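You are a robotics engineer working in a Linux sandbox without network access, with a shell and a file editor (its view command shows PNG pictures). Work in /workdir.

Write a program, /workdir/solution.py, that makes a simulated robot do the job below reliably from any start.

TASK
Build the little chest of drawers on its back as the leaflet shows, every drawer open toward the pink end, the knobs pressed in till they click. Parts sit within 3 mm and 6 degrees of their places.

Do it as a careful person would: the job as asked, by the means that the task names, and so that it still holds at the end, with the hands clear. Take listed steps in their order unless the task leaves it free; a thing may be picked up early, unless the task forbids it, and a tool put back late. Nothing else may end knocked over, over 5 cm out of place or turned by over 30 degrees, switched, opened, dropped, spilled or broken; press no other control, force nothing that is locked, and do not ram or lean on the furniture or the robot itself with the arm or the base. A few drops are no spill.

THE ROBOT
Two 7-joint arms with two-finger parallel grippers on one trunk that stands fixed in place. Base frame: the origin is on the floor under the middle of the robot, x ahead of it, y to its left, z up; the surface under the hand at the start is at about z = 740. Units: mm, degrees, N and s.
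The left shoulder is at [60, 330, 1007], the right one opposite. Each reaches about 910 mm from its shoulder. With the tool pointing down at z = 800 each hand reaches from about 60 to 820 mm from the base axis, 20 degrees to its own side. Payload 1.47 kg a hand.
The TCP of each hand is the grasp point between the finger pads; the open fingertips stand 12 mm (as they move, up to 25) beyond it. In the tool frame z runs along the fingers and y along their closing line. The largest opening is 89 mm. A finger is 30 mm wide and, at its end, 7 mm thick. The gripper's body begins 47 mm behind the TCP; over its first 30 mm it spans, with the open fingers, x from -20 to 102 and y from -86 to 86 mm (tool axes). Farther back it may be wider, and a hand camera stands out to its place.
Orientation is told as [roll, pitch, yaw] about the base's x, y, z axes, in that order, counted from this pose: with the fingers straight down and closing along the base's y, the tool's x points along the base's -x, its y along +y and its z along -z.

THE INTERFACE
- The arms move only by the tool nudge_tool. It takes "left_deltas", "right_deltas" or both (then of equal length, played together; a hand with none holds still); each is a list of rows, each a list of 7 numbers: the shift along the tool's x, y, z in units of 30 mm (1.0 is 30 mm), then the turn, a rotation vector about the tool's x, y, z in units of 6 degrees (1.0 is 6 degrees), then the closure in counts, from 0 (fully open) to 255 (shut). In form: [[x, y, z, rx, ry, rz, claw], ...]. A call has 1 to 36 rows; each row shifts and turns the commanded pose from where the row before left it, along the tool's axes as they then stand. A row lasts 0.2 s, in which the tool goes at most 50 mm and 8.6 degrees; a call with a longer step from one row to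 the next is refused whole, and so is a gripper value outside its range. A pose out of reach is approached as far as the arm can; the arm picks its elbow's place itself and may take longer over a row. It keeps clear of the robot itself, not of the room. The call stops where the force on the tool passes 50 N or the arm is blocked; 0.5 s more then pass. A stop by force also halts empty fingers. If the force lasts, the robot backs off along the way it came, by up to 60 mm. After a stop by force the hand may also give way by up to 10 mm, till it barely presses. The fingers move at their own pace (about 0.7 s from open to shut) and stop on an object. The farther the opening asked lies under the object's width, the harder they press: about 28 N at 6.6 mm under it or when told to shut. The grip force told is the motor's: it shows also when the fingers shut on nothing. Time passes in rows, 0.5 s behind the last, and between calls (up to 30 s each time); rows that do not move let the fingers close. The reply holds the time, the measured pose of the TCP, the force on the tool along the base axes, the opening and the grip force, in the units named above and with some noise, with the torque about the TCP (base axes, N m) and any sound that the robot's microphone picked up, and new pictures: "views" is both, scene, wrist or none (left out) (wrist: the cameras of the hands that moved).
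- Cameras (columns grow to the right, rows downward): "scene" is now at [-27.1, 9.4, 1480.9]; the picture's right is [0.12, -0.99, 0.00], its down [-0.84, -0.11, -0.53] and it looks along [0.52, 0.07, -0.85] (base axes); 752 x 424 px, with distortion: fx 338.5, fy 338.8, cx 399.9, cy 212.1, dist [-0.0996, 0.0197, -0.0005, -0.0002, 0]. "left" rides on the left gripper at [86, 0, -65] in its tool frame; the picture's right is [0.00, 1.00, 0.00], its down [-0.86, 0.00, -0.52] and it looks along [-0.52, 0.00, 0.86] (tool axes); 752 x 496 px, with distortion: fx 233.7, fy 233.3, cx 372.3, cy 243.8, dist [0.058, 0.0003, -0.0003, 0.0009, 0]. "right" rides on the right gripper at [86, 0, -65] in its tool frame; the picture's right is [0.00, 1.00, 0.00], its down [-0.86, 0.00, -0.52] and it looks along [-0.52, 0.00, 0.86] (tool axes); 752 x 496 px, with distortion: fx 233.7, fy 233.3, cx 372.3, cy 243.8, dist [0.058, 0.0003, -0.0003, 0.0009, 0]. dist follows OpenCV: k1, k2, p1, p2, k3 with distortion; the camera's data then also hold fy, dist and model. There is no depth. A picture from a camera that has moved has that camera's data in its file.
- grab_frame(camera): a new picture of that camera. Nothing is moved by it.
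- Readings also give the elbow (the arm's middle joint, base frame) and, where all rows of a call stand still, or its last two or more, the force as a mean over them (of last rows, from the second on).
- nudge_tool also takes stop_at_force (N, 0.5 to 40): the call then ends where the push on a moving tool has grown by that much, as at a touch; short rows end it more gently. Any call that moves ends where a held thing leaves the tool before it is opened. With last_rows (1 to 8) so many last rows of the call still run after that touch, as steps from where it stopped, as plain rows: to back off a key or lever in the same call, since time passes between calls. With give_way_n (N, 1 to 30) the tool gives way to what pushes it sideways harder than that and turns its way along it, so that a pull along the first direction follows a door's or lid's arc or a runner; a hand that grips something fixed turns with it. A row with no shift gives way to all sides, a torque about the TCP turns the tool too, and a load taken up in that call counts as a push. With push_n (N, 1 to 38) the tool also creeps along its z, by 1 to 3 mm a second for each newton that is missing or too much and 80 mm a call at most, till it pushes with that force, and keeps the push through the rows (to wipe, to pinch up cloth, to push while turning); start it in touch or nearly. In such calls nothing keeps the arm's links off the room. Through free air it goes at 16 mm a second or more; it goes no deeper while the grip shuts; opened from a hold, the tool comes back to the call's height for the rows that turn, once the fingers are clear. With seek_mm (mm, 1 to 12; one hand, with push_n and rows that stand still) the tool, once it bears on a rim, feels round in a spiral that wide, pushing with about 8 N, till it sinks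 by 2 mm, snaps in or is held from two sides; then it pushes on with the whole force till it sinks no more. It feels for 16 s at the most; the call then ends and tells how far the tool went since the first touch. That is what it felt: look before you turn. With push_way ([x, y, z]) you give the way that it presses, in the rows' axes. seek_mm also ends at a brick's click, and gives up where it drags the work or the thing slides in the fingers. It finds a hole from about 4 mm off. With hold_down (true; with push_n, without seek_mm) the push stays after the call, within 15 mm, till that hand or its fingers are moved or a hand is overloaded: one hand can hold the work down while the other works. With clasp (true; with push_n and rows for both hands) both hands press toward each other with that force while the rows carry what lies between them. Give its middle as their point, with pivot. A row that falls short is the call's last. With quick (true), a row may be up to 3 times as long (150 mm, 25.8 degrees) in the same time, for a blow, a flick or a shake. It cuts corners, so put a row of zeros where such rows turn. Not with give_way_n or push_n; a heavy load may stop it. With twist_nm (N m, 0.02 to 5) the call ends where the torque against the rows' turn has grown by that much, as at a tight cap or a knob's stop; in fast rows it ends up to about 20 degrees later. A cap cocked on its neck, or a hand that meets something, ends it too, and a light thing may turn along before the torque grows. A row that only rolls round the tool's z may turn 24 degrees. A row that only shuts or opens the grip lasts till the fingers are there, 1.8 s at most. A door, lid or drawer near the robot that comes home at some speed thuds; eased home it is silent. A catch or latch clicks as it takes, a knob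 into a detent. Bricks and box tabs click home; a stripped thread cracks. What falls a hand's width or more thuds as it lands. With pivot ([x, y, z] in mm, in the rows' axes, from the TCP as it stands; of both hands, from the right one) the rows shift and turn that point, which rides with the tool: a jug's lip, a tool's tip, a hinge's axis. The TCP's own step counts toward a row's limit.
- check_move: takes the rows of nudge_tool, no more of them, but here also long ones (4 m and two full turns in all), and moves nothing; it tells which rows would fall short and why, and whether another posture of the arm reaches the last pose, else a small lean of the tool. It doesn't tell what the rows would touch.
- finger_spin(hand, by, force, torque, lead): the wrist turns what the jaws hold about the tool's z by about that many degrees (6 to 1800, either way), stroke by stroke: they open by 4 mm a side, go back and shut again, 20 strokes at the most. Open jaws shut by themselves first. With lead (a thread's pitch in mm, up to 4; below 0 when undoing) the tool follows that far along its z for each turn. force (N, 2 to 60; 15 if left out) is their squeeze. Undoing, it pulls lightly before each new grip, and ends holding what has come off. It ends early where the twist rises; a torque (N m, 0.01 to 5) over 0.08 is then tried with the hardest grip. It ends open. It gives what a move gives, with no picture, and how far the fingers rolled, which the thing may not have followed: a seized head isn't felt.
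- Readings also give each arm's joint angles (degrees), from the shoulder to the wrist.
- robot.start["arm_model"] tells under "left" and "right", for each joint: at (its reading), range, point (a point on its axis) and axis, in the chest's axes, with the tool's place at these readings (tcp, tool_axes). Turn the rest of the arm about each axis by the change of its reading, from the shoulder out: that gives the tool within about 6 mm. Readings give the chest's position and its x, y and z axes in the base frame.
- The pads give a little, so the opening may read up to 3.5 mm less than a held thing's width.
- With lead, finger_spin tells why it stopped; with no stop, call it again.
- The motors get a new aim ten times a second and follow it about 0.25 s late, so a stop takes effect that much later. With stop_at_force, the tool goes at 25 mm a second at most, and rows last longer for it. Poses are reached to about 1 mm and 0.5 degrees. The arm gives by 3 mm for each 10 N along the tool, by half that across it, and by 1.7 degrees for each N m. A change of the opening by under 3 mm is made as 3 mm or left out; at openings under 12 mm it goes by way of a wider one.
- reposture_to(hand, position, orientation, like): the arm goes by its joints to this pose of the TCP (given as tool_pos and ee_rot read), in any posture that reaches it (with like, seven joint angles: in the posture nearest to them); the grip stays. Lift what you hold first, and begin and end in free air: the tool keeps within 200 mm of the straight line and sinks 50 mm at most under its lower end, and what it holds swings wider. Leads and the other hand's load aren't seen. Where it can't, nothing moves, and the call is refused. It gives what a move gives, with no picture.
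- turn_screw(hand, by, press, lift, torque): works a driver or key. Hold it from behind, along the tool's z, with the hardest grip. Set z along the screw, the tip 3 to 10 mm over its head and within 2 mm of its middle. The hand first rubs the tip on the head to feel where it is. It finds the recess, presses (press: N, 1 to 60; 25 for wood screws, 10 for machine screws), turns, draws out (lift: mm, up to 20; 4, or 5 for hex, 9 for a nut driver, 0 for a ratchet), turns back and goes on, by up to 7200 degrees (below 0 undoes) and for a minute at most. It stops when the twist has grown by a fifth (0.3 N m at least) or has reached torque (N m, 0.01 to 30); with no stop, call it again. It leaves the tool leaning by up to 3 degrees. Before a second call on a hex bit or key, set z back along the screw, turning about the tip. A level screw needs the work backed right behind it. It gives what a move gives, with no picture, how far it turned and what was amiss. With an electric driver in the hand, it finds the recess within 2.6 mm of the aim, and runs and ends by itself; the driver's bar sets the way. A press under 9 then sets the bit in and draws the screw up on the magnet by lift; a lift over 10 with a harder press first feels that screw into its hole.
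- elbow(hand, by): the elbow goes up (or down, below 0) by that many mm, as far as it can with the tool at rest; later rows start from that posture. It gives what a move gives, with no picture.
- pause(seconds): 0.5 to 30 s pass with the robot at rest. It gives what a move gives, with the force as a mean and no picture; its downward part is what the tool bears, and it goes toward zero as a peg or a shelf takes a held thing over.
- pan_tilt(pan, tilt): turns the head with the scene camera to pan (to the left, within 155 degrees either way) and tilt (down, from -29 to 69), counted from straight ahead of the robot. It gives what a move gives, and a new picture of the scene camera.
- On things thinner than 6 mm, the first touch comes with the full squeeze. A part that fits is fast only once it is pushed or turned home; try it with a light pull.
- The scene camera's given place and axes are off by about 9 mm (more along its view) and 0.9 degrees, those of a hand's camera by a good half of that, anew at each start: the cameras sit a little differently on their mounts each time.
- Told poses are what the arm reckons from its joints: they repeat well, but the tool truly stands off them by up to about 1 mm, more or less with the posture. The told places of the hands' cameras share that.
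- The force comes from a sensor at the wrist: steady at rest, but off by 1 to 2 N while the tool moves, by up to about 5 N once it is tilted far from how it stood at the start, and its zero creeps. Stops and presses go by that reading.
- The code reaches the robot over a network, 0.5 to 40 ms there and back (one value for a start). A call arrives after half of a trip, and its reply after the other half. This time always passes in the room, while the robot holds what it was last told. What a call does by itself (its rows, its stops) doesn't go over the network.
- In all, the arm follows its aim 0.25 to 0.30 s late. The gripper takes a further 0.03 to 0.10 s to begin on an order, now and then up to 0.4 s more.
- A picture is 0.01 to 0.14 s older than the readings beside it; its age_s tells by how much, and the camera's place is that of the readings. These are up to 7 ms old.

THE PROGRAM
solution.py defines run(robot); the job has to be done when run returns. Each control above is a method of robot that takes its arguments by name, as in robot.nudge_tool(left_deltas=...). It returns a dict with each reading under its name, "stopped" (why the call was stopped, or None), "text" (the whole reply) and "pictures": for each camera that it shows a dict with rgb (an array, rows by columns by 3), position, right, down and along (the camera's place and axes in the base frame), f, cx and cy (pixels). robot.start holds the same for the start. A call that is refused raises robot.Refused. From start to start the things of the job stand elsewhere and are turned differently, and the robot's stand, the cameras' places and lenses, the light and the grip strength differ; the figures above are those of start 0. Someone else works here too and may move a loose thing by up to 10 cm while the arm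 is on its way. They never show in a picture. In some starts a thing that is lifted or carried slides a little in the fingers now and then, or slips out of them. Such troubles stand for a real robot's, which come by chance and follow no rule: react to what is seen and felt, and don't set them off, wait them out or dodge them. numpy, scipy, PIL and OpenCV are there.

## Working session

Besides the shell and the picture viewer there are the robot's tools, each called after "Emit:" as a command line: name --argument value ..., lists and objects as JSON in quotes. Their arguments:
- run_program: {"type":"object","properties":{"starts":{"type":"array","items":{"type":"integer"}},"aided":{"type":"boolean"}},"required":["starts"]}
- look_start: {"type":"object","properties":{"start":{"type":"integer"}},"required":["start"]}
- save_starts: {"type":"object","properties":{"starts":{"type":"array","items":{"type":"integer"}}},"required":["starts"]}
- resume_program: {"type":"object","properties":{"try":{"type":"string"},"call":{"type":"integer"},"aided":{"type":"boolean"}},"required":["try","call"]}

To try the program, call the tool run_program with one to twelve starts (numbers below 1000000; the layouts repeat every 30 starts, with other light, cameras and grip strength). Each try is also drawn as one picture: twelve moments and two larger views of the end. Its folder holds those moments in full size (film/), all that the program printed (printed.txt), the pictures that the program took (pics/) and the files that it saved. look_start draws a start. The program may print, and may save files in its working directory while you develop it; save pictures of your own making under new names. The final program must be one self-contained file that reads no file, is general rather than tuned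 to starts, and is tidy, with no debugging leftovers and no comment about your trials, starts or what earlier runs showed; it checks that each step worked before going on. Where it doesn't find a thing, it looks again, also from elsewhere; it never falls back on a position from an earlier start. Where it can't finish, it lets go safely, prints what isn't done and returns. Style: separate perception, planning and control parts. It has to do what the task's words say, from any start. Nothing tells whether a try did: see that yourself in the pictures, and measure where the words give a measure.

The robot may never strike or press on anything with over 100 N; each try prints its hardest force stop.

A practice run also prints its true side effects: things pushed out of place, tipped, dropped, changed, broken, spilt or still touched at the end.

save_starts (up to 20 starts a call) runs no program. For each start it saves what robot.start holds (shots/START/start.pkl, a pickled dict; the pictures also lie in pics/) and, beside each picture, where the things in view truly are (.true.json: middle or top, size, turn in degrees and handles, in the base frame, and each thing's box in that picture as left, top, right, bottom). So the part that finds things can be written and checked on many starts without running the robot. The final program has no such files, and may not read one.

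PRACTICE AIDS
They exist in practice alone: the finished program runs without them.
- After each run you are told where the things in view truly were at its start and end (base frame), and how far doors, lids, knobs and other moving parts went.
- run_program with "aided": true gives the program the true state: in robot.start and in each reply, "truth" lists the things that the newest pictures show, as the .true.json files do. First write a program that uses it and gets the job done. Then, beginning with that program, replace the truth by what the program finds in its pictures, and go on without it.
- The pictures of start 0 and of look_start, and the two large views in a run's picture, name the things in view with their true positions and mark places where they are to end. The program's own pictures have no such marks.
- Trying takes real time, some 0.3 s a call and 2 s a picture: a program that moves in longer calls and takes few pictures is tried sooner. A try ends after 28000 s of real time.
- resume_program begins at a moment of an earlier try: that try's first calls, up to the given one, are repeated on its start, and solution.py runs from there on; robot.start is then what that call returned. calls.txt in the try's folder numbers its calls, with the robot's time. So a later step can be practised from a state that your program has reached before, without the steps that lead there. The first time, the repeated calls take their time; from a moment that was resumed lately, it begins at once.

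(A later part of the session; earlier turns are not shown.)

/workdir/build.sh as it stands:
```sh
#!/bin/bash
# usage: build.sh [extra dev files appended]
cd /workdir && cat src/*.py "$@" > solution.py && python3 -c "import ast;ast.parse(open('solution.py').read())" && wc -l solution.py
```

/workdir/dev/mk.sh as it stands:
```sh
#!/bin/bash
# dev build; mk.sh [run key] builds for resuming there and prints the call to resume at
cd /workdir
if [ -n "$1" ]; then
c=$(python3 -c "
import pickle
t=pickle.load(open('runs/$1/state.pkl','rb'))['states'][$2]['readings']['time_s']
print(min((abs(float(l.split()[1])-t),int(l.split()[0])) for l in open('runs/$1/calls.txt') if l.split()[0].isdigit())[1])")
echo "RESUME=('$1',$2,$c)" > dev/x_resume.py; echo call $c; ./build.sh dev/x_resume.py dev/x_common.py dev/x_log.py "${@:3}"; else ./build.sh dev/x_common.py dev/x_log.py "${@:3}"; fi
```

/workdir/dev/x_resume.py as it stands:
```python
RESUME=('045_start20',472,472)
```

```bash
cd /workdir && cat src/85_fitter.py src/90_job.py
```

```text
# ======================================================================================
# Control: taking parts and building them in
# ======================================================================================


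def spiral(count, pitch):
    """Offsets on the table's plane that start at zero and spread out evenly."""
    return [turn(z=137.5 * k)[:3, 0] * pitch * math.sqrt(max(k - 1, 0)) for k in range(count)]


class Fitter:
    """Carries out a move, and checks each step of it."""

    def __init__(self, scout):
        self.scout, self.rig, self.world, self.tracker = scout, scout.rig, scout.world, scout.tracker

    def _find_again(self, thing, picture):
        """Refines the pose of the thing about to be taken; a move planned for another pose is given up."""
        if thing.kind == "knob" and not self.tracker.in_view(thing, picture):
            return
        before = thing.pose
        found = self.tracker.follow(thing, [picture])
        distance, angle = gap(before, thing.pose)
        if not found or distance > 8 or angle > 20:
            thing.lost = True
            raise Failed(f"the {thing} is not where it was")

    @staticmethod
    def _shut_on(hand, thing, grip):
        hand.set_opening(grip.width - 7)
        if abs(hand.opening - grip.width + 1) > 3.5 or hand.opening < 0.8:
            raise Failed(f"the fingers shut to {hand.opening:.1f} mm on the {thing}")
        hand.hold(thing, centred(inverse(hand.tool) @ thing.pose, inverse(grip.tool)))

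    def take(self, move):
        thing, hand, grip = move.thing, move.hand, move.grip
        self.scout.travel(hand, backed(thing.pose @ grip.tool, HOVER), [thing.pose @ grip.tool])
        hand.set_opening(grip.opening)
        self._find_again(thing, hand.look())
        clear = min(fingertip(grip.width) + 8 - apply(inverse(grip.tool), thing.shape.skin)[:, 2].min(), HOVER - 5)
        hand.go(backed(thing.pose @ grip.tool, clear), step=12)
        self._find_again(thing, hand.look())
        tool = thing.pose @ grip.tool
        hand.go(backed(tool, clear - 3))
        try:
            if hand.move(tool, step=3, stop_at_force=4) and (inverse(tool) @ hand.tool)[2, 3] < -2:
                raise Failed(f"the fingers met something on their way round the {thing}")
            if grip.bears:
                hand.go(backed(tool, -4), step=2)
            self._shut_on(hand, thing, grip)
        except Failed:
            thing.missed.append(grip)
            thing.lost = True
            hand.set_opening(grip.opening)
            hand.move(backed(hand.aim, clear), step=8)
            raise
        thing.missed = []
        hand.go(raised(hand.aim, 25), step=5)
        hand.go(raised(hand.aim, 90))
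        self._check_hold(move)

    @staticmethod
    def _holds(move):
        return move.hand.opening > max(move.grip.width - 5, 0.8)

    def _check_hold(self, move):
        if not self._holds(move):
            move.hand.load, move.thing.lost = None, True
            raise Failed(f"the {move.thing} slipped out")

    def _measure_hold(self, move):
        """Sees how the part sits between the pads. Gives the pictures, the holding hand's first."""
        hand = move.hand
        pictures = [hand.look()] + ([self.scout.motion.other(hand).look()] if move.watched else [])
        self._check_hold(move)
        if move.watched and move.action == "build in":
            self._follow_chest(pictures[:1])
            self.tracker.align(pictures[1])
        hand.hold(move.thing, inverse(pictures[0].tool) @ self.tracker.held_pose(move.thing, pictures, hand.opening))
        return pictures

    @staticmethod
    def _let_go(hand, grip):
        hand.set_opening(grip.width + 9)
        hand.load = None

    def set_down(self, move):
        thing, hand = move.thing, move.hand
        tool = move.spot @ move.grip.tool
        self.scout.travel(hand, raised(tool, 35), [tool])
        if not move.grip.bears:
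            self._measure_hold(move)
            tool = move.spot @ inverse(hand.grip)
            hand.go(raised(tool, 33))
        hand.move(raised(tool, 6), step=5, stop_at_force=5)
        hand.move(raised(tool, -2), step=1.5, stop_at_force=3)
        self._check_hold(move)
        self._let_go(hand, move.grip)
        thing.pose, thing.missed = move.spot, []
        hand.go(backed(hand.aim, 25), step=8)
        hand.go(raised(hand.aim, HOVER))
        thing.lost = thing.skin[:, 2].min() > TABLE + 1 or not self.tracker.follow(thing, [hand.look()])
        thing.troubles += 1

    def leave_below(self, move):
        """Lowers the held part until something bears it, and lets go of it there."""
        hand = move.hand
        hand.move(raised(hand.aim, TABLE - hand.aim[2, 3]), step=3, stop_at_force=3)
        self._let_go(hand, move.grip)
        hand.go(raised(hand.aim, 2 * HOVER), step=10)

    def drag(self, move):
        """Sets the fingertips on or behind the part and takes it along. It is then looked for anew."""
        thing, hand = move.thing, move.hand
        tool, way = thing.pose @ move.grip.tool, move.spot @ inverse(thing.pose)
        self.scout.travel(hand, raised(tool, HOVER), [way @ tool])
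        hand.set_opening(move.grip.opening)
        hand.go(raised(tool, 25), step=10)
        if move.grip.bears:
            hand.move(raised(tool, -4), step=1.5, stop_at_force=2)
            hand.press(8, rows=6, along=way[:3, 3])
        else:
            hand.move(tool, step=2, stop_at_force=3)
            hand.move(way @ raised(hand.aim, 0.5), step=4, stop_at_force=6)
        hand.go(raised(hand.aim, HOVER), step=15)
        thing.pose, thing.lost, thing.missed = move.spot, True, []
        thing.troubles += 1

    def hand_over(self, move):
        """Passes the part to the other hand; the move is then that hand's."""
        thing, giver, taker, second = move.thing, move.hand, self.scout.motion.other(move.hand), move.second
        self.scout.travel(giver, move.spot @ move.grip.tool, [backed(move.spot @ move.grip.tool, HOVER)])
        self._measure_hold(move)
        tool = thing.pose @ second.tool
        if self.scout.motion.room_aloft([backed(tool, HOVER), tool], second.opening, [thing]) < 12:
            raise Failed(f"the {thing} has turned in the fingers, and the {taker.side} hand has no room")
        taker.set_opening(second.opening + 4)
        self.scout.travel(taker, backed(tool, HOVER), [tool], alone=False)
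        move.watched = move.grip.width < 10
        self._measure_hold(move)
        tool = thing.pose @ second.tool
        try:
            taker.go(backed(tool, 30), step=10)
            if taker.move(tool, step=4, stop_at_force=4) and (inverse(tool) @ taker.tool)[2, 3] < -3:
                raise Failed(f"the {taker.side} hand met something on its way round the {thing}")
            self._shut_on(taker, thing, second)
        except Failed:
            thing.missed.append(second)
            taker.set_opening(second.opening + 4)
            taker.move(backed(taker.aim, HOVER), step=10)
            raise
        self._let_go(giver, move.grip)
        move.hand, move.grip, thing.missed = taker, second, []
        thing.troubles += 1
        giver.go(backed(giver.aim, HOVER), step=10)
        move.watched = second.width < 10
        self._measure_hold(move)

    def _follow_chest(self, pictures):
        if not self.tracker.follow_chest(pictures):
            self.world.base.lost = True
            raise Failed("the chest is not where it was")

    def _aim_at_seat(self, move):
        """Measures the held part and the chest in the same pictures. Gives the tool's pose with the part seated."""
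        thing, hand, pictures = move.thing, move.hand, self._measure_hold(move)
        if move.watched and self.tracker.upside_down(thing, pictures[1]):
            hand.hold(thing, spun(hand.grip, thing.shape, 1))
            move.grip = actual_grip(hand, move.grip)
            raise Failed(f"the {thing} is held upside down")
        self._follow_chest(pictures)
        return self.tracker.opening_for(thing, move.place, pictures[0]) @ inverse(hand.grip)

    def _line_up(self, move, tool, dodge):
        """Brings the part to just over the chest, in line with its seat. Gives the tool's pose with the part seated."""
        hand, entry = move.hand, ENTRY[move.thing.kind]
        hand.go(raised(tool, entry + (16 if move.thing.kind == "knob" else 5)), step=10, rest=1)
        tool = pose(dodge) @ hand.corrected(self._aim_at_seat(move))
        hand.go(raised(tool, entry + (4 if move.thing.kind == "knob" else 2)), step=6, rest=1)
        return tool

    def _lower(self, move, tool):
        """Lowers a part that has entered the chest, easing it past what it catches on. Tells whether it got in.

        A drawer goes only so far that it slides home when it is let go."""
        hand, short = move.hand, move.grip.short
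        for k, dodge in enumerate(spiral(4 if move.thing.kind in DIVIDERS else 10, 0.6)[1:]):
            aim = pose(dodge) @ tool
            if k:
                hand.go(raised(aim, hand.height_over(tool) + 3))
            if not hand.move(raised(aim, short + 4), step=3, stop_at_force=5):
                hand.move(raised(aim, short or -1.5), step=1.5, stop_at_force=6)
            self._check_hold(move)
            if hand.height_over(tool) < (0.55 * DEPTH if short else 4):
                return True
        return False

    def _slide_in(self, move, tool):
        """Lowers the part into its seat. Where it meets a rim, it is lifted and lined up anew, a little to one side."""
        hand, entry, jams = move.hand, ENTRY[move.thing.kind], 0
        doubt = (1.6, 0.6, 0) if move.thing.kind in DIVIDERS else (1, 1, 0)
        for dodge in spiral(16, 0.55):
            tool = self._line_up(move, tool, tool[:3, :3] @ (dodge * doubt))
            hand.move(raised(tool, entry - 4), step=1, stop_at_force=3)
            if hand.height_over(tool) < entry - 3:
                if self._lower(move, tool):
                    return
                jams += 1
            if jams > 3:
                break
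        move.thing.missed.append(move.grip)
        raise Failed(f"the {move.thing} does not go in")

    def _click_in(self, move, tool):
        """Tries the knob's peg on its hole lightly, and presses it in once it sinks. Tells whether it clicked.

        A touch on the drawer's front shows how high the knob sits in the fingers, which a picture can't."""
        thing, hand, entry = move.thing, move.hand, ENTRY["knob"]
        self.rig.sounds.clear()
        for along, aside, _ in spiral(18, 1.0):
            tool = self._line_up(move, tool, along * tool[:3, 2] + 0.45 * aside * tool[:3, 1])
            hand.move(raised(tool, -1), step=1, stop_at_force=3)
            self._check_hold(move)
            height = hand.height_over(tool)
            if height < 0.45 * entry:
                for force, options in ((15, dict(seek_mm=2)), (26, dict(rows=8))):
                    if not self.rig.clicked:
                        hand.press(force, **options)
                if self.rig.clicked or hand.height_over(tool) > -4:
                    return self.rig.clicked
                break
            lower = 0.6 * (height - entry)
            hand.hold(thing, inverse(hand.tool) @ raised(thing.pose, -lower))
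            tool = raised(tool, lower)
        thing.missed.append(move.grip)
        raise Failed("the knob does not find its hole")

    def press_home(self, thing):
        """Presses on a built-in part with the shut fingertips. One that is then not at its height counts as lost."""
        knob = thing.kind == "knob"
        aside = (0, 0) if knob else FITTING[thing.kind][0].tool[:2, 3]
        top = apply(self.world.seat(thing.place), (*aside, thing.shape.skin[:, 2].max()))
        hand, tool = self.scout.motion.toucher(top)
        self.scout.travel(hand, raised(tool, HOVER), [tool])
        hand.set_opening(0)
        hand.go(raised(tool, 10 if knob else 35), step=10)
        hand.move(raised(tool, -1), step=2, stop_at_force=4)
        self.rig.sounds.clear()
        hand.press(37 if knob else 12, rows=12)
        hand.press(2, rows=6)
        height = hand.height_over(tool)
        hand.go(raised(hand.aim, HOVER))
        if abs(height) > 2.2 and not (knob and self.rig.clicked):
            thing.place, thing.lost, thing.pose = None, True, raised(thing.pose, max(height, 0))
            raise Failed(f"the {thing} is not home")

    def _check_seated(self, thing, pictures):
        height = self.tracker.height_over_seat(thing, pictures)
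        if height is None and thing.kind in ("drawer", "knob"):
            thing.place, thing.lost = None, True
            raise Failed(f"the {thing} is not in its place")
        if height is None or height > 2:
            self.press_home(thing)

    def build_in(self, move):
        thing, hand = move.thing, move.hand
        tool = self.world.seat(move.place) @ move.grip.tool
        self.scout.travel(hand, raised(tool, ENTRY[thing.kind] + 40), [raised(tool, move.grip.short)])
        self._check_hold(move)
        move.watched = thing.kind in DIVIDERS and self.scout.watch(self.scout.motion.other(hand), thing)
        tool = self._aim_at_seat(move)
        clicked = self._click_in(move, tool) if thing.kind == "knob" else self._slide_in(move, tool)
        self._check_hold(move)
        self._let_go(hand, move.grip)
        thing.place, thing.pose = move.place, self.world.seat(move.place)
        hand.go(raised(hand.aim, 25), step=8)
        hand.go(raised(hand.aim, 45))
        if not clicked:
            picture = hand.look()
            self.tracker.follow_chest([picture])
            self._check_seated(thing, [picture])
            if thing.kind == "knob":
                self.press_home(thing)

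    def adopt(self, thing):
        """Counts a part that was found in a free place of the chest as built in, and presses it home."""
        place = self.world.place_reached(thing)
        if place is not None:
            thing.place, thing.pose = place, self.world.seat(place)
            self.press_home(thing)

    def inspect(self, *kinds):
        """Looks at the chest from two sides, and presses home the parts of these kinds that stand proud."""
        pictures = self.scout.close_views(self.world.base.middle, (80, -80), 170, 0.45)
        self._follow_chest(pictures)
        for thing in self.world.chest:
            if thing.kind in kinds:
                self._check_seated(thing, pictures)

    def carry_out(self, move):
        """Takes the part, unless it is in the hand, and does the move. A grip that can't be got to counts as missed."""
        actions = {"build in": self.build_in, "set down": self.set_down, "hand over": self.hand_over, "drag": self.drag}
        try:
            if move.hand.load is None and move.action != "drag":
                self.take(move)
            actions[move.action](move)
        except Refused:
            move.thing.missed.append(move.second or move.grip)
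            raise

    def withdraw(self, move):
        """After a failure: sees whether the part is still held, and raises the hands that are low."""
        if move.hand.load is not None:
            move.hand.set_opening(move.grip.width - 7)
            if not self._holds(move):
                move.hand.load, move.thing.lost = None, True
        for hand in self.rig.hands:
            height = TABLE + 150 - hand.tool[2, 3]
            if height > 5:
                hand.move(raised(hand.aim, min(height, 20)), step=5)
                hand.move(raised(hand.aim, max(height - 20, 0)), step=15)

# ======================================================================================
# The job
# ======================================================================================

PATIENCE = 20    # so many failed steps and detours may be spent on one part before it is given up
SETBACKS = Failed, ArithmeticError, ValueError, cv2.error    # a fit may also break down on a hopeless picture


class Job:
    """Builds the parts in, in the leaflet's order."""

    def __init__(self, robot):
        self.rig, self.world = Rig(robot), World()
        motion = MotionPlanner(self.world, self.rig.hands)
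        self.planner, self.scout = MovePlanner(self.world, motion), Scout(self.rig, self.world, motion)
        self.fitter, self.move, self.concern = Fitter(self.scout), None, None

    @property
    def _held(self):
        return self.move.hand.load if self.move else None

    def _plan(self, things):
        """The next move. A part that has given trouble may be in the others' way, so it is tried first."""
        if self._held:
            return self.planner.onward(self._held, self.move.hand, self.move.grip) or \
                self.planner.putting_away(self._held, self.move.hand, self.move.grip)
        known = [t for t in things if not t.lost]
        return self.planner.next_move([t for t in known if 0 < t.troubles < 3]) or self.planner.next_move(known)

    def _step(self, things):
        """One search or one move. `concern` is the thing that a failure counts against."""
        missing = [t for t in things if t.lost and (t.troubles < 3 or all(other.lost for other in things))]
        if self.world.base.lost:
            self.concern = self.world.base
            self.scout.look_for(self.concern)
        elif missing and not self._held:
            self.concern = missing[0]
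            self.scout.look_for(self.concern)
            self.fitter.adopt(self.concern)
        else:
            self.concern = self._held or min((t for t in things if not t.lost), key=lambda t: t.troubles)
            move = self._plan(things)
            if move is None:
                self.concern.lost = not self._held
                self.concern.troubles += 2
                raise Failed(f"no hand can bring the {self.concern} to its place")
            self.move, self.concern = move, move.thing
            self.fitter.carry_out(move)

    def _stage(self, kind):
        """Builds in all parts of one kind and inspects the chest. Tells whether that is done."""
        kinds = ["knob"] if kind == "knob" else list(ENTRY)
        while self.world.base.troubles < PATIENCE and (not self._held or self._held.troubles < PATIENCE):
            earliest = next((parts for parts in map(self.world.loose, ENTRY) if parts), [])
            pending = earliest if earliest and list(ENTRY).index(earliest[0].kind) <= list(ENTRY).index(kind) else []
            things = [t for t in pending if t.troubles < PATIENCE]
            if pending and not things:
                return False
            try:
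                if things or self.world.base.lost:
                    self._step(things)
                else:
                    self.concern = self.world.base
                    self.fitter.inspect(*kinds)
                    return True
            except SETBACKS as failure:
                print("Setback:", failure)
                self.concern.troubles += 1
                if self.move:
                    self.fitter.withdraw(self.move)
        return False

    def build(self):
        """Tells whether the chest is complete."""
        self.scout.survey()
        for kind in ENTRY:
            if kind == "knob":
                self.scout.survey_knobs()
            if not self._stage(kind):
                return False
        return True

    def clear_away(self):
        """Sets down what is still held, and takes the hands away."""
        move = self._held and self.planner.putting_away(self._held, self.move.hand, self.move.grip)
        if move:
            with contextlib.suppress(*SETBACKS):
                self.fitter.set_down(move)
        if self._held:
            self.fitter.leave_below(self.move)
        for hand in self.scout.motion.parking:
            self.scout.park(hand)


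def run(robot):
    job, complete = Job(robot), False
    try:
        complete = job.build()
    except SETBACKS as failure:
        print("Stopped:", failure)
    try:
        job.clear_away()
    except SETBACKS as failure:
        print("The hands may not be clear:", failure)
    if complete:
        print("The chest is built.")
    else:
        loose = ", ".join(str(thing) for thing in job.world.loose(*ENTRY))
        print(f"Not built in: {loose}." if loose else "The last check of the chest failed.")
```

```bash
cd /workdir && dev/mk.sh && cat dev/sum.sh && free -m
```

```text
3096 solution.py
#!/bin/bash
# summary of a run number: failures, sounds, end
for d in /workdir/runs/$1_start*; do echo "== $(basename $d)"; grep -E "FAILED|END|Traceback|Error|REFUSED|PLAN none|spot|HEARD.*thud|STOP|LEANT" $d/dev.txt | grep -v "sank and bears" | cut -c1-${2:-170}; done
               total        used        free      shared  buff/cache   available
Mem:            3984         349        3106          13         756        3635
Swap:              0           0           0
```

Emit:
run_program --starts '[133,130,131,132,134]' --aided true

```text
start 133: the program ran to its end; ended at 1295 s after 715 calls; force stops 1, the hardest at 65 N; side effects: post box leaflet was pushed out of place; picture: runs/052_start133/film.png
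truly, at the start (base frame, mm): gold chest back middle [484.0, 101.0, 748.0], turned 141.0 degrees; blue chest sleeve middle [347.0, 358.0, 770.0], turned 27.0 degrees; two-slot divider middle [489.0, 300.0, 776.0], turned -90.0 degrees; one-slot divider middle [526.0, 300.0, 776.0], turned -90.0 degrees; one-slot divider middle [562.0, 300.0, 776.0], turned -90.0 degrees; pink little drawer middle [319.0, 1.0, 770.0], turned -83.0 degrees; pink little drawer middle [478.0, -51.0, 770.0], turned 86.0 degrees; white little drawer middle [328.0, -101.0, 770.0], turned -142.0 degrees; white little drawer middle [446.0, -131.0, 770.0], turned -161.0 degrees; teal little drawer middle [301.0, -231.0, 770.0], turned -129.0 degrees; teal little drawer middle [382.0, -206.0, 770.0], turned -83.0 degrees; drawer knob middle [595.0, 256.0, 747.0], turned 120.0 degrees; drawer knob middle [505.0, -110.0, 747.0], turned -108.0 degrees; drawer knob middle [473.0, -189.0, 747.0], turned 40.0 degrees; drawer knob middle [402.0, -36.0, 747.0], turned 53.0 degrees; drawer knob middle [473.0, -271.0, 747.0], turned -45.0 degrees
truly, at the end (base frame, mm): gold chest back middle [487.0, 102.0, 748.0], turned 141.0 degrees; blue chest sleeve middle [487.0, 102.0, 773.0], turned -39.0 degrees; two-slot divider middle [487.0, 102.0, 773.0], turned -129.0 degrees; one-slot divider middle [501.0, 119.0, 773.0], turned -39.0 degrees; one-slot divider middle [474.0, 86.0, 773.0], turned -39.0 degrees; pink little drawer middle [538.0, 117.0, 773.0], turned 141.0 degrees; pink little drawer middle [492.0, 154.0, 773.0], turned 142.0 degrees; white little drawer middle [511.0, 85.0, 773.0], turned 142.0 degrees; white little drawer middle [464.0, 121.0, 773.0], turned 141.0 degrees;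 teal little drawer middle [438.0, 86.0, 773.0], turned 141.0 degrees; teal little drawer middle [483.0, 51.0, 773.0], turned 141.0 degrees; drawer knob middle [464.0, 121.0, 808.0], turned 120.0 degrees; drawer knob middle [492.0, 154.0, 808.0], turned 142.0 degrees; drawer knob middle [483.0, 51.0, 808.0], turned -98.0 degrees; drawer knob middle [438.0, 86.0, 808.0], turned -144.0 degrees; drawer knob middle [511.0, 85.0, 808.0], turned 145.0 degrees
Setback: the right arm was stopped on its way: stopped (right hand): the force on the tool passed its limit at 65 N (the readings are from after the stop); the commanded pose is now the measured one
Setback: the pink drawer does not go in
Setback: the knob is not where it was
The chest is built.

start 130: the program ran to its end; ended at 1118 s after 615 calls; force stops 0; side effects: none; picture: runs/052_start130/film.png
truly, at the start (base frame, mm): gold chest back middle [550.0, 167.0, 748.0], turned -30.0 degrees; blue chest sleeve middle [476.0, 391.0, 770.0], turned 64.0 degrees; two-slot divider middle [589.0, 350.0, 776.0], turned -90.0 degrees; one-slot divider middle [626.0, 350.0, 776.0], turned -90.0 degrees; one-slot divider middle [662.0, 350.0, 776.0], turned -90.0 degrees; pink little drawer middle [373.0, 48.0, 770.0], turned -109.0 degrees; pink little drawer middle [455.0, 8.0, 770.0], turned -87.0 degrees; white little drawer middle [531.0, 18.0, 770.0], turned -88.0 degrees; white little drawer middle [478.0, -90.0, 770.0], turned -81.0 degrees; teal little drawer middle [417.0, -218.0, 770.0], turned 72.0 degrees; teal little drawer middle [560.0, -173.0, 770.0], turned 179.0 degrees; drawer knob middle [544.0, -86.0, 747.0], turned -65.0 degrees; drawer knob middle [589.0, -2.0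, 747.0], turned 166.0 degrees; drawer knob middle [669.0, 139.0, 747.0], turned -78.0 degrees; drawer knob middle [745.0, -190.0, 747.0], turned -1.0 degrees; drawer knob middle [820.0, -85.0, 747.0], turned -14.0 degrees
truly, at the end (base frame, mm): gold chest back middle [553.0, 171.0, 748.0], turned -30.0 degrees; blue chest sleeve middle [553.0, 171.0, 773.0], turned 150.0 degrees; two-slot divider middle [554.0, 171.0, 773.0], turned -120.0 degrees; one-slot divider middle [543.0, 153.0, 773.0], turned 150.0 degrees; one-slot divider middle [565.0, 190.0, 773.0], turned -30.0 degrees; pink little drawer middle [601.0, 194.0, 773.0], turned 150.0 degrees; pink little drawer middle [549.0, 224.0, 773.0], turned 150.0 degrees; white little drawer middle [579.0, 157.0, 773.0], turned 150.0 degrees; white little drawer middle [528.0, 187.0, 773.0], turned 150.0 degrees; teal little drawer middle [507.0, 149.0, 773.0], turned 150.0 degrees; teal little drawer middle [559.0, 120.0, 773.0], turned 150.0 degrees; drawer knob middle [579.0, 157.0, 808.0], turned 151.0 degrees; drawer knob middle [601.0, 194.0, 808.0], turned -40.0 degrees; drawer knob middle [528.0, 187.0, 808.0], turned 116.0 degrees; drawer knob middle [507.0, 149.0, 808.0], turned -57.0 degrees; drawer knob middle [549.0, 224.0, 808.0], turned -175.0 degrees
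Setback: the pink drawer is not where it was
The chest is built.

start 131: the program ran to its end; ended at 975 s after 573 calls; force stops 0; side effects: none; picture: runs/052_start131/film.png
truly, at the start (base frame, mm): gold chest back middle [450.0, 96.0, 748.0], turned -83.0 degrees; blue chest sleeve middle [378.0, 282.0, 770.0], turned 32.0 degrees; two-slot divider middle [539.0, 300.0, 776.0], turned -90.0 degrees; one-slot divider middle [576.0, 300.0, 776.0], turned -90.0 degrees; one-slot divider middle [612.0, 300.0, 776.0], turned -90.0 degrees; pink little drawer middle [305.0, -156.0, 770.0], turned 16.0 degrees; pink little drawer middle [491.0, -24.0, 770.0], turned 101.0 degrees; white little drawer middle [381.0, -138.0, 770.0], turned 96.0 degrees; white little drawer middle [398.0, -46.0, 770.0], turned -105.0 degrees; teal little drawer middle [402.0, -220.0, 770.0], turned 155.0 degrees; teal little drawer middle [459.0, -138.0, 770.0], turned 62.0 degrees; drawer knob middle [536.0, -173.0, 747.0], turned 44.0 degrees; drawer knob middle [541.0, -131.0, 747.0], turned 73.0 degrees; drawer knob middle [629.0, -83.0, 747.0], turned 154.0 degrees; drawer knob middle [490.0, -226.0, 747.0], turned -30.0 degrees; drawer knob middle [599.0, 88.0, 747.0], turned -149.0 degrees
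truly, at the end (base frame, mm): gold chest back middle [451.0, 97.0, 748.0], turned -84.0 degrees; blue chest sleeve middle [452.0, 97.0, 773.0], turned 96.0 degrees; two-slot divider middle [452.0, 97.0, 773.0], turned 6.0 degrees; one-slot divider middle [431.0, 95.0, 773.0], turned -84.0 degrees; one-slot divider middle [473.0, 100.0, 773.0], turned -84.0 degrees; pink little drawer middle [498.0, 72.0, 773.0], turned 96.0 degrees; pink little drawer middle [491.0, 132.0, 773.0], turned 96.0 degrees; white little drawer middle [450.0, 126.0, 773.0], turned 96.0 degrees; white little drawer middle [456.0, 67.0, 773.0], turned 96.0 degrees; teal little drawer middle [412.0, 64.0, 773.0], turned 96.0 degrees; teal little drawer middle [407.0, 122.0, 773.0], turned 96.0 degrees; drawer knob middle [450.0, 126.0, 808.0], turned -84.0 degrees; drawer knob middle [498.0, 72.0, 808.0], turned -97.0 degrees; drawer knob middle [456.0, 67.0, 808.0], turned -97.0 degrees; drawer knob middle [407.0, 122.0, 808.0], turned -84.0 degrees; drawer knob middle [412.0, 64.0, 808.0], turned -66.0 degrees
Setback: the pink drawer is not where it was
The chest is built.

start 132: the program ran to its end; ended at 1316 s after 739 calls; force stops 0; side effects: none; picture: runs/052_start132/film.png
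truly, at the start (base frame, mm): gold chest back middle [510.0, 204.0, 748.0], turned 88.0 degrees; blue chest sleeve middle [447.0, 412.0, 770.0], turned 56.0 degrees; two-slot divider middle [589.0, 400.0, 776.0], turned -90.0 degrees; one-slot divider middle [626.0, 400.0, 776.0], turned -90.0 degrees; one-slot divider middle [662.0, 400.0, 776.0], turned -90.0 degrees; pink little drawer middle [434.0, 66.0, 770.0], turned -117.0 degrees; pink little drawer middle [552.0, 57.0, 770.0], turned -93.0 degrees; white little drawer middle [351.0, 77.0, 770.0], turned -87.0 degrees; white little drawer middle [491.0, -21.0, 770.0], turned -58.0 degrees; teal little drawer middle [401.0, -138.0, 770.0], turned -92.0 degrees; teal little drawer middle [595.0, -57.0, 770.0], turned 76.0 degrees; drawer knob middle [679.0, -21.0, 747.0], turned 139.0 degrees; drawer knob middle [630.0, 231.0, 747.0], turned 131.0 degrees; drawer knob middle [560.0, -180.0, 747.0], turned -102.0 degrees; drawer knob middle [497.0, -155.0, 747.0], turned -49.0 degrees; drawer knob middle [664.0, 109.0, 747.0], turned 28.0 degrees
truly, at the end (base frame, mm): gold chest back middle [520.0, 211.0, 748.0], turned 90.0 degrees; blue chest sleeve middle [520.0, 211.0, 773.0], turned -90.0 degrees; two-slot divider middle [520.0, 211.0, 773.0], turned 179.0 degrees; one-slot divider middle [542.0, 211.0, 773.0], turned -91.0 degrees; one-slot divider middle [499.0, 211.0, 773.0], turned -90.0 degrees; pink little drawer middle [564.0, 180.0, 773.0], turned 90.0 degrees; pink little drawer middle [563.0, 239.0, 773.0], turned 90.0 degrees; white little drawer middle [521.0, 241.0, 773.0], turned 90.0 degrees; white little drawer middle [520.0, 182.0, 773.0], turned 89.0 degrees; teal little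 drawer middle [477.0, 241.0, 773.0], turned 89.0 degrees; teal little drawer middle [477.0, 182.0, 773.0], turned 90.0 degrees; drawer knob middle [477.0, 241.0, 808.0], turned -167.0 degrees; drawer knob middle [520.0, 182.0, 808.0], turned -62.0 degrees; drawer knob middle [563.0, 239.0, 808.0], turned -88.0 degrees; drawer knob middle [521.0, 241.0, 808.0], turned 177.0 degrees; drawer knob middle [564.0, 180.0, 808.0], turned -69.0 degrees
Setback: the knob does not find its hole
The chest is built.

start 134: the program ran to its end; ended at 1486 s after 817 calls; force stops 0; side effects: none; picture: runs/052_start134/film.png
truly, at the start (base frame, mm): gold chest back middle [597.0, 136.0, 748.0], turned 9.0 degrees; blue chest sleeve middle [462.0, 345.0, 770.0], turned -165.0 degrees; two-slot divider middle [639.0, 300.0, 776.0], turned -90.0 degrees; one-slot divider middle [676.0, 300.0, 776.0], turned -90.0 degrees; one-slot divider middle [712.0, 300.0, 776.0], turned -90.0 degrees; pink little drawer middle [427.0, 64.0, 770.0], turned -166.0 degrees; pink little drawer middle [627.0, -15.0, 770.0], turned -109.0 degrees; white little drawer middle [445.0, -23.0, 770.0], turned 25.0 degrees; white little drawer middle [491.0, -123.0, 770.0], turned -62.0 degrees; teal little drawer middle [501.0, -218.0, 770.0], turned 46.0 degrees; teal little drawer middle [588.0, -162.0, 770.0], turned 12.0 degrees; drawer knob middle [633.0, -83.0, 747.0], turned 54.0 degrees; drawer knob middle [565.0, -107.0, 747.0], turned -97.0 degrees; drawer knob middle [790.0, -150.0, 747.0], turned -174.0 degrees; drawer knob middle [530.0, 13.0, 747.0], turned 58.0 degrees; drawer knob middle [835.0, -211.0, 747.0], turned -178.0 degrees
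truly, at the end (base frame, mm): gold chest back middle [600.0, 135.0, 748.0], turned 10.0 degrees; blue chest sleeve middle [600.0, 135.0, 773.0], turned 10.0 degrees; two-slot divider middle [600.0, 135.0, 773.0], turned 100.0 degrees; one-slot divider middle [604.0, 113.0, 773.0], turned 10.0 degrees; one-slot divider middle [596.0, 156.0, 773.0], turned 10.0 degrees; pink little drawer middle [580.0, 86.0, 773.0], turned 10.0 degrees; pink little drawer middle [637.0, 97.0, 773.0], turned 10.0 degrees; white little drawer middle [571.0, 130.0, 773.0], turned 11.0 degrees; white little drawer middle [630.0, 140.0, 773.0], turned 11.0 degrees; teal little drawer middle [622.0, 182.0, 773.0], turned 10.0 degrees; teal little drawer middle [563.0, 171.0, 773.0], turned 10.0 degrees; drawer knob middle [630.0, 140.0, 808.0], turned -79.0 degrees; drawer knob middle [740.0, 286.0, 747.0], turned -98.0 degrees; drawer knob middle [571.0, 130.0, 808.0], turned 165.0 degrees; drawer knob middle [622.0, 182.0, 808.0], turned -167.0 degrees; drawer knob middle [580.0, 86.0, 808.0], turned -109.0 degrees
Setback: the pink drawer is not where it was
Setback: the teal drawer is not where it was
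Setback: the knob does not find its hole
Setback: no hand can bring the knob to its place
Setback: no hand can bring the knob to its place
Setback: no hand can bring the knob to its place
Setback: no hand can bring the knob to its place
Setback: no hand can bring the knob to its place
Setback: no hand can bring the knob to its place
Setback: no hand can bring the knob to its place
Not built in: knob.
```

```bash
cd /workdir && dev/sum.sh 052 170 | head -70; cat dev/lg.sh; head -60 runs/052_start133/dev.txt | cut -c1-200
```

```text
== 052_start130
 221  408s cpu  76 p56  FAILED the pink drawer is not where it was
 471  864s cpu 154 p109 PLAN set down knob [591.74  33.42 747.  ] left g8 c7.3 spot [ 385. -165.  747.]
 513  936s cpu 167 p117 PLAN set down knob [820.86 -85.96 747.  ] right g54 c19.9 spot [ 385. -165.  747.]
 558 1014s cpu 177 p125 PLAN set down knob [669.42 137.78 747.  ] left g12 c9.8 spot [ 385. -165.  747.]
 615 1118s cpu 185 p135 END 487 MB ['rack', 'strip']
== 052_start131
 176  311s cpu  60 p46  FAILED the pink drawer is not where it was
 478  826s cpu 138 p107 PLAN set down knob [628.8  -82.76 747.  ] left g5 c11.3 spot [ 335. -190.  747.]
 519  892s cpu 147 p115 PLAN set down knob [598.94  87.22 747.  ] left g8 c8.0 spot [ 335. -190.  747.]
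 573  975s cpu 151 p125 END 491 MB ['rack', 'strip']
== 052_start132
 625 1117s cpu 157 p130 FAILED the knob does not find its hole
 628 1120s cpu 166 p130 PLAN set down knob [563.26 173.54 872.75] left g0 c17.5 spot [ 385. -165.  747.]
 686 1225s cpu 185 p140 PLAN set down knob [662.54 109.88 747.  ] left g40 c16.4 spot [ 385. -165.  747.]
 739 1316s cpu 189 p150 END 488 MB ['rack', 'strip']
== 052_start133
  90  184s cpu  73 p27  FAILED the right arm has no free way back
 175  352s cpu  90 p47  STOP reposture_to stopped (right hand): the force on the tool passed its limit at 65 N (the readings are from after the stop); the commanded pose 
 175  352s cpu  90 p47  FAILED the right arm was stopped on its way: stopped (right hand): the force on the tool passed its limit at 65 N (the readings are from after the
 338  605s cpu 135 p87  FAILED the pink drawer does not go in
 341  608s cpu 146 p87  PLAN set down pink drawer [484.4  152.07 853.53] right g0 c11.6 spot [310.  35. 740.]
 566 1016s cpu 205 p132 FAILED the knob is not where it was
 610 1101s cpu 232 p141 PLAN set down knob [ 503.98 -111.4   747.  ] left g46 c14.2 spot [ 285. -140.  747.]
 653 1179s cpu 241 p149 PLAN set down knob [595.56 256.34 747.  ] left g10 c11.4 spot [ 285. -215.  747.]
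 715 1295s cpu 257 p159 END 497 MB ['rack', 'strip']
== 052_start134
 172  301s cpu  54 p46  FAILED the pink drawer is not where it was
 292  503s cpu  78 p72  FAILED the teal drawer is not where it was
 344  602s cpu  93 p82  PLAN set down teal drawer [ 587.81 -161.81  770.  ] right g0 c5.0 spot [ 460. -115.  740.]
 518  882s cpu 119 p122 FAILED the knob does not find its hole
 521  886s cpu 133 p122 PLAN set down knob [576.94  81.05 872.28] left g0 c17.1 spot [ 435. -115.  747.]
 614 1067s cpu 166 p137 PLAN set down knob [ 790.8  -150.46  747.  ] right g3 c8.4 spot [ 435. -115.  747.]
 658 1140s cpu 175 p145 PLAN set down knob [ 836.   -211.28  747.  ] right g5 c9.9 spot [ 435. -115.  747.]
 707 1217s cpu 185 p153 PLAN none
 707 1217s cpu 185 p153 FAILED no hand can bring the knob to its place
 724 1257s cpu 200 p158 PLAN none
 724 1257s cpu 200 p158 FAILED no hand can bring the knob to its place
 742 1301s cpu 214 p163 PLAN none
 742 1301s cpu 214 p163 FAILED no hand can bring the knob to its place
 759 1342s cpu 229 p168 PLAN none
 759 1342s cpu 229 p168 FAILED no hand can bring the knob to its place
 777 1385s cpu 243 p173 PLAN none
 777 1385s cpu 243 p173 FAILED no hand can bring the knob to its place
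 795 1428s cpu 258 p178 PLAN none
 795 1428s cpu 258 p178 FAILED no hand can bring the knob to its place
 813 1470s cpu 272 p183 PLAN none
 813 1470s cpu 272 p183 FAILED no hand can bring the knob to its place
 817 1486s cpu 272 p183 END 491 MB ['knob', 'rack', 'strip']
#!/bin/bash
# lg.sh run [from call] [to call] [all]: the log without the routine lines
pat="follow|seek |STATE|calibrated|free err|  at |height "; [ -n "$4" ] && pat="STATE|calibrated|free err|follow (pink|teal|white|long|cross)|height (pink|teal|white|long|cross|sleeve)"
awk -v a=${2:-0} -v b=${3:-99999} '$1>=a && $1<=b' /workdir/runs/$1/dev.txt | grep -vE "$pat" | sed -E 's/ +[0-9]+s cpu +[0-9]+ / /; s/ P\[.*//; s/ +/ /g; s/\[ /[/g; s/ \]/]/g' | head -${N:-70} | cut -c1-150
  29   49s cpu   8 p13  calibrated 23 [array([ 4.4 ,  1.86,  6.1 , -0.41,  0.11,  0.56]), array([-0.09, -0.9 ,  9.46, -0.52, -0.21,  0.46]), array([ 2.55, -0.03,  8.79, -0.1 ,  0.27,  0.02])]
  29   49s cpu   9 p13  follow pink drawer True m0.61 d0.6/179.3 terr [-0.24 -0.42  0.  ] -0.1 {0.031}
  29   49s cpu   9 p13  follow pink drawer True m0.52 d0.7/0.5 terr [ 0.08 -1.65  0.  ] 0.2 {0.121, 0.035}
  29   49s cpu   9 p13  follow teal drawer True m0.84 d0.3/179.2 terr [-0.99  0.12  0.  ] -0.3 {0.036}
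  29   49s cpu   9 p13  follow teal drawer True m0.87 d0.4/177.5 terr [-1.41 -0.74 -0.  ] 0.3 {0.283}
  29   49s cpu  10 p13  follow back True m0.58 d10.2/0.3 terr [ 0.35 -1.17 -0.  ] 0.3 
  29   49s cpu  10 p13  follow sleeve True m0.59 d14.4/0.3 terr [-0.58  0.59  0.  ] 0.3 
  29   49s cpu  11 p13  seek white drawer True [ 444.81 -132.81  770.  ] up[0. 0. 1.] terr [-1.19 -1.81 -0.  ] 1.9
  29   49s cpu  12 p13  seek white drawer False [ 0.  0. 30.] up[0. 0. 1.] terr [-328.  101. -740.] 142.0
  29   49s cpu  13 p13  follow strip True m0.80 d7.9/0.1  {0.096}
  29   49s cpu  13 p13  calibrated 29 [array([ 3.92,  1.8 ,  6.18, -0.43,  0.24,  0.57]), array([ 0.18, -0.72,  9.35, -0.51, -0.23,  0.43]), array([ 2.6 , -0.1 ,  8.55, -0.11,  0.27, -0.01])]
  29   49s cpu  14 p13  follow long divider True m0.63 d0.3/0.3 terr [ 0.14 -0.75  0.  ] -0.3 
  29   49s cpu  14 p13  follow cross divider True m0.65 d1.3/0.5 terr [ 0.89 -0.73 -0.01] -0.3 
  29   49s cpu  15 p13  follow cross divider True m0.58 d1.7/0.9 terr [ 0.06 -1.05  0.04] -0.3 
  29   49s cpu  16 p13  seek knob True [ 472.44 -190.38  747.  ] up[1. 0. 0.] terr [-0.56 -1.38  0.  ] 1.0
  29   49s cpu  18 p13  seek knob True [ 471.7 -272.1  747. ] up[1. 0. 0.] terr [-1.3 -1.1  0. ] 2.0
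  29   49s cpu  19 p13  seek knob True [ 503.68 -112.    747.  ] up[1. 0. 0.] terr [-1.32 -2.    0.  ] 1.0
  29   49s cpu  21 p13  seek knob True [ 532.18 -306.12  747.  ] up[1. 0. 0.] terr [ 59.18 -35.12   0.  ] 28.0
  29   49s cpu  22 p13  seek knob True [401.9  -35.88 747.  ] up[1. 0. 0.] terr [-0.1   0.12  0.  ] 1.0
  29   49s cpu  23 p13  seek knob True [595.56 255.44 747.  ] up[1. 0. 0.] terr [ 0.56 -0.56  0.  ] 6.0
  29   49s cpu  26 p13  STATE 29
  29   49s cpu  30 p13  PLAN build in sleeve [346.42 358.59 770.  ] left g12 c1.1 place [0. 0.] 180
  33   83s cpu  30 p13    at left [376. 300. 860.] q[  5. -20.   0. 156.   0.  44.  33.]
  35   85s cpu  30 p14  follow sleeve True m0.77 d0.5/0.3 terr [-0.1   0.59 -0.  ] -0.0 
  37   87s cpu  30 p15  follow sleeve True m0.68 d0.2/0.0 terr [-0.1   0.8  -0.01] 0.0 
  39   91s cpu  30 p15    guard 4 free err[-0.2  -0.56  0.13 -0.05  0.09 -0.02] F[-0.1  0.   0.7]
  40   92s cpu  30 p15    shut 5.1 g26.5
  44   98s cpu  30 p15    at left [443.  49. 856.] q[ 33.  10.   3. 125.  -0.  46.  -2.]
  45   99s cpu  31 p16  held1 sleeve d[-0.32 -0.54 -0.05 -0.34 -0.17  0.32] terr [ 0.14 -0.26  0.25] 0.2
  45   99s cpu  31 p16  follow back True m0.76 d0.5/0.1 terr [ 0.   -0.86 -0.  ] 0.2 
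  47  102s cpu  31 p17  held1 sleeve d[ 0.11  0.08 -0.12 -0.06  0.13 -0.01] terr [ 0.38  0.67 -0.29] 0.2
  47  102s cpu  31 p17  follow back True m0.81 d0.4/0.1 terr [ 0.09 -0.48 -0.  ] 0.1 
  49  105s cpu  31 p17    guard 3 free err[ 0.03 -0.27  0.08 -0.24 -0.05 -0.  ] F[ 0.  -0.3 -0.2]
  50  106s cpu  31 p17    guard 5 free err[ 0.03 -0.17 -0.32 -0.24 -0.05 -0.  ] F[-0.2  0.2 -0.5]
  51  108s cpu  31 p17    guard 6 free err[ 0.53 -0.67  1.48 -0.18  0.02 -0.  ] F[ 0.4 -0.3  1.3]
  55  112s cpu  32 p18  follow sleeve True m0.70 d0.8/0.0 terr [ 0.08 -0.27 -0.01] 0.1 
  55  112s cpu  32 p18  height sleeve -0.5969202683055528
  61  122s cpu  32 p20  follow sleeve True m0.78 d0.1/0.2 terr [-0.03 -0.35 -0.  ] 0.2 
  61  122s cpu  32 p20  height sleeve 0.48219067600768994
  61  122s cpu  32 p20  STATE 61
  61  122s cpu  33 p20  PLAN build in long divider [489.14 299.25 776.  ] left g1 c0.9 place [0. 0.] -90
  63  128s cpu  33 p20    at left [489. 299. 873.] q[ 24.   0. -20. 134.  -0.  46.  94.]
  65  130s cpu  33 p21  follow long divider True m0.94 d1.3/0.8 terr [-0.73 -0.53  0.01] -0.4 
  67  132s cpu  33 p22  follow long divider True m0.81 d1.6/1.4 terr [-1.65 -0.4   0.01] -0.3 
  69  135s cpu  33 p22    guard 4 free err[-0.05  0.21 -0.86 -0.   -0.14  0.11] F[-0.3  0.1  0.5]
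  70  136s cpu  33 p22    shut 3.1 g25.0
  73  141s cpu  33 p22    at left [484. 100. 910.] q[ 26.   6.   2. 120.  -0.  55.  80.]
  79  168s cpu  49 p24  follow sleeve True m0.81 d0.2/0.1 terr [-0.22 -0.33 -0.  ] 0.1 
  79  168s cpu  49 p24  held2 long divider d[-0.03  0.85 -0.74  0.96  0.1   0.35] terr [ 0.19 -0.71  0.51] -0.0
  79  168s cpu  50 p24  follow sleeve True m0.87 d0.0/0.0 terr [-0.21 -0.34 -0.  ] 0.1 
  82  171s cpu  50 p26  follow sleeve True m0.79 d0.3/0.0 terr [-0.4  -0.08 -0.  ] 0.2 
  82  171s cpu  50 p26  held2 long divider d[ 0.01 -1.3   0.26 -0.89 -0.07 -0.11] terr [-0.83  0.46 -0.14] 0.1
  82  171s cpu  50 p26  follow sleeve True m0.85 d0.0/0.0 terr [-0.39 -0.08 -0.  ] 0.2 
  84  175s cpu  50 p26    guard 3 free err[ 0.53  0.22  0.47 -0.02  0.06 -0.16] F[-0.1  0.2  0.4]
  85  179s cpu  50 p26    guard 5 free err[ 0.03  0.12 -0.03 -0.02  0.06 -0.16] F[-0.4  0.1  0.3]
  86  180s cpu  50 p26    guard 6 free err[ 0.23 -0.18  1.67 -0.02  0.06 -0.16] F[-1.5  0.8  4.6]
  90  184s cpu  50 p27  follow sleeve True m0.80 d0.2/0.2 terr [-0.21  0.   -0.  ] -0.0 
  90  184s cpu  50 p27  height long divider 0.40955890124314465
  90  184s cpu  73 p27  FAILED the right arm has no free way back
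  97  228s cpu  81 p28  follow sleeve True m0.77 d0.3/0.2 terr [ 0.1  -0.13 -0.  ] 0.1 
```

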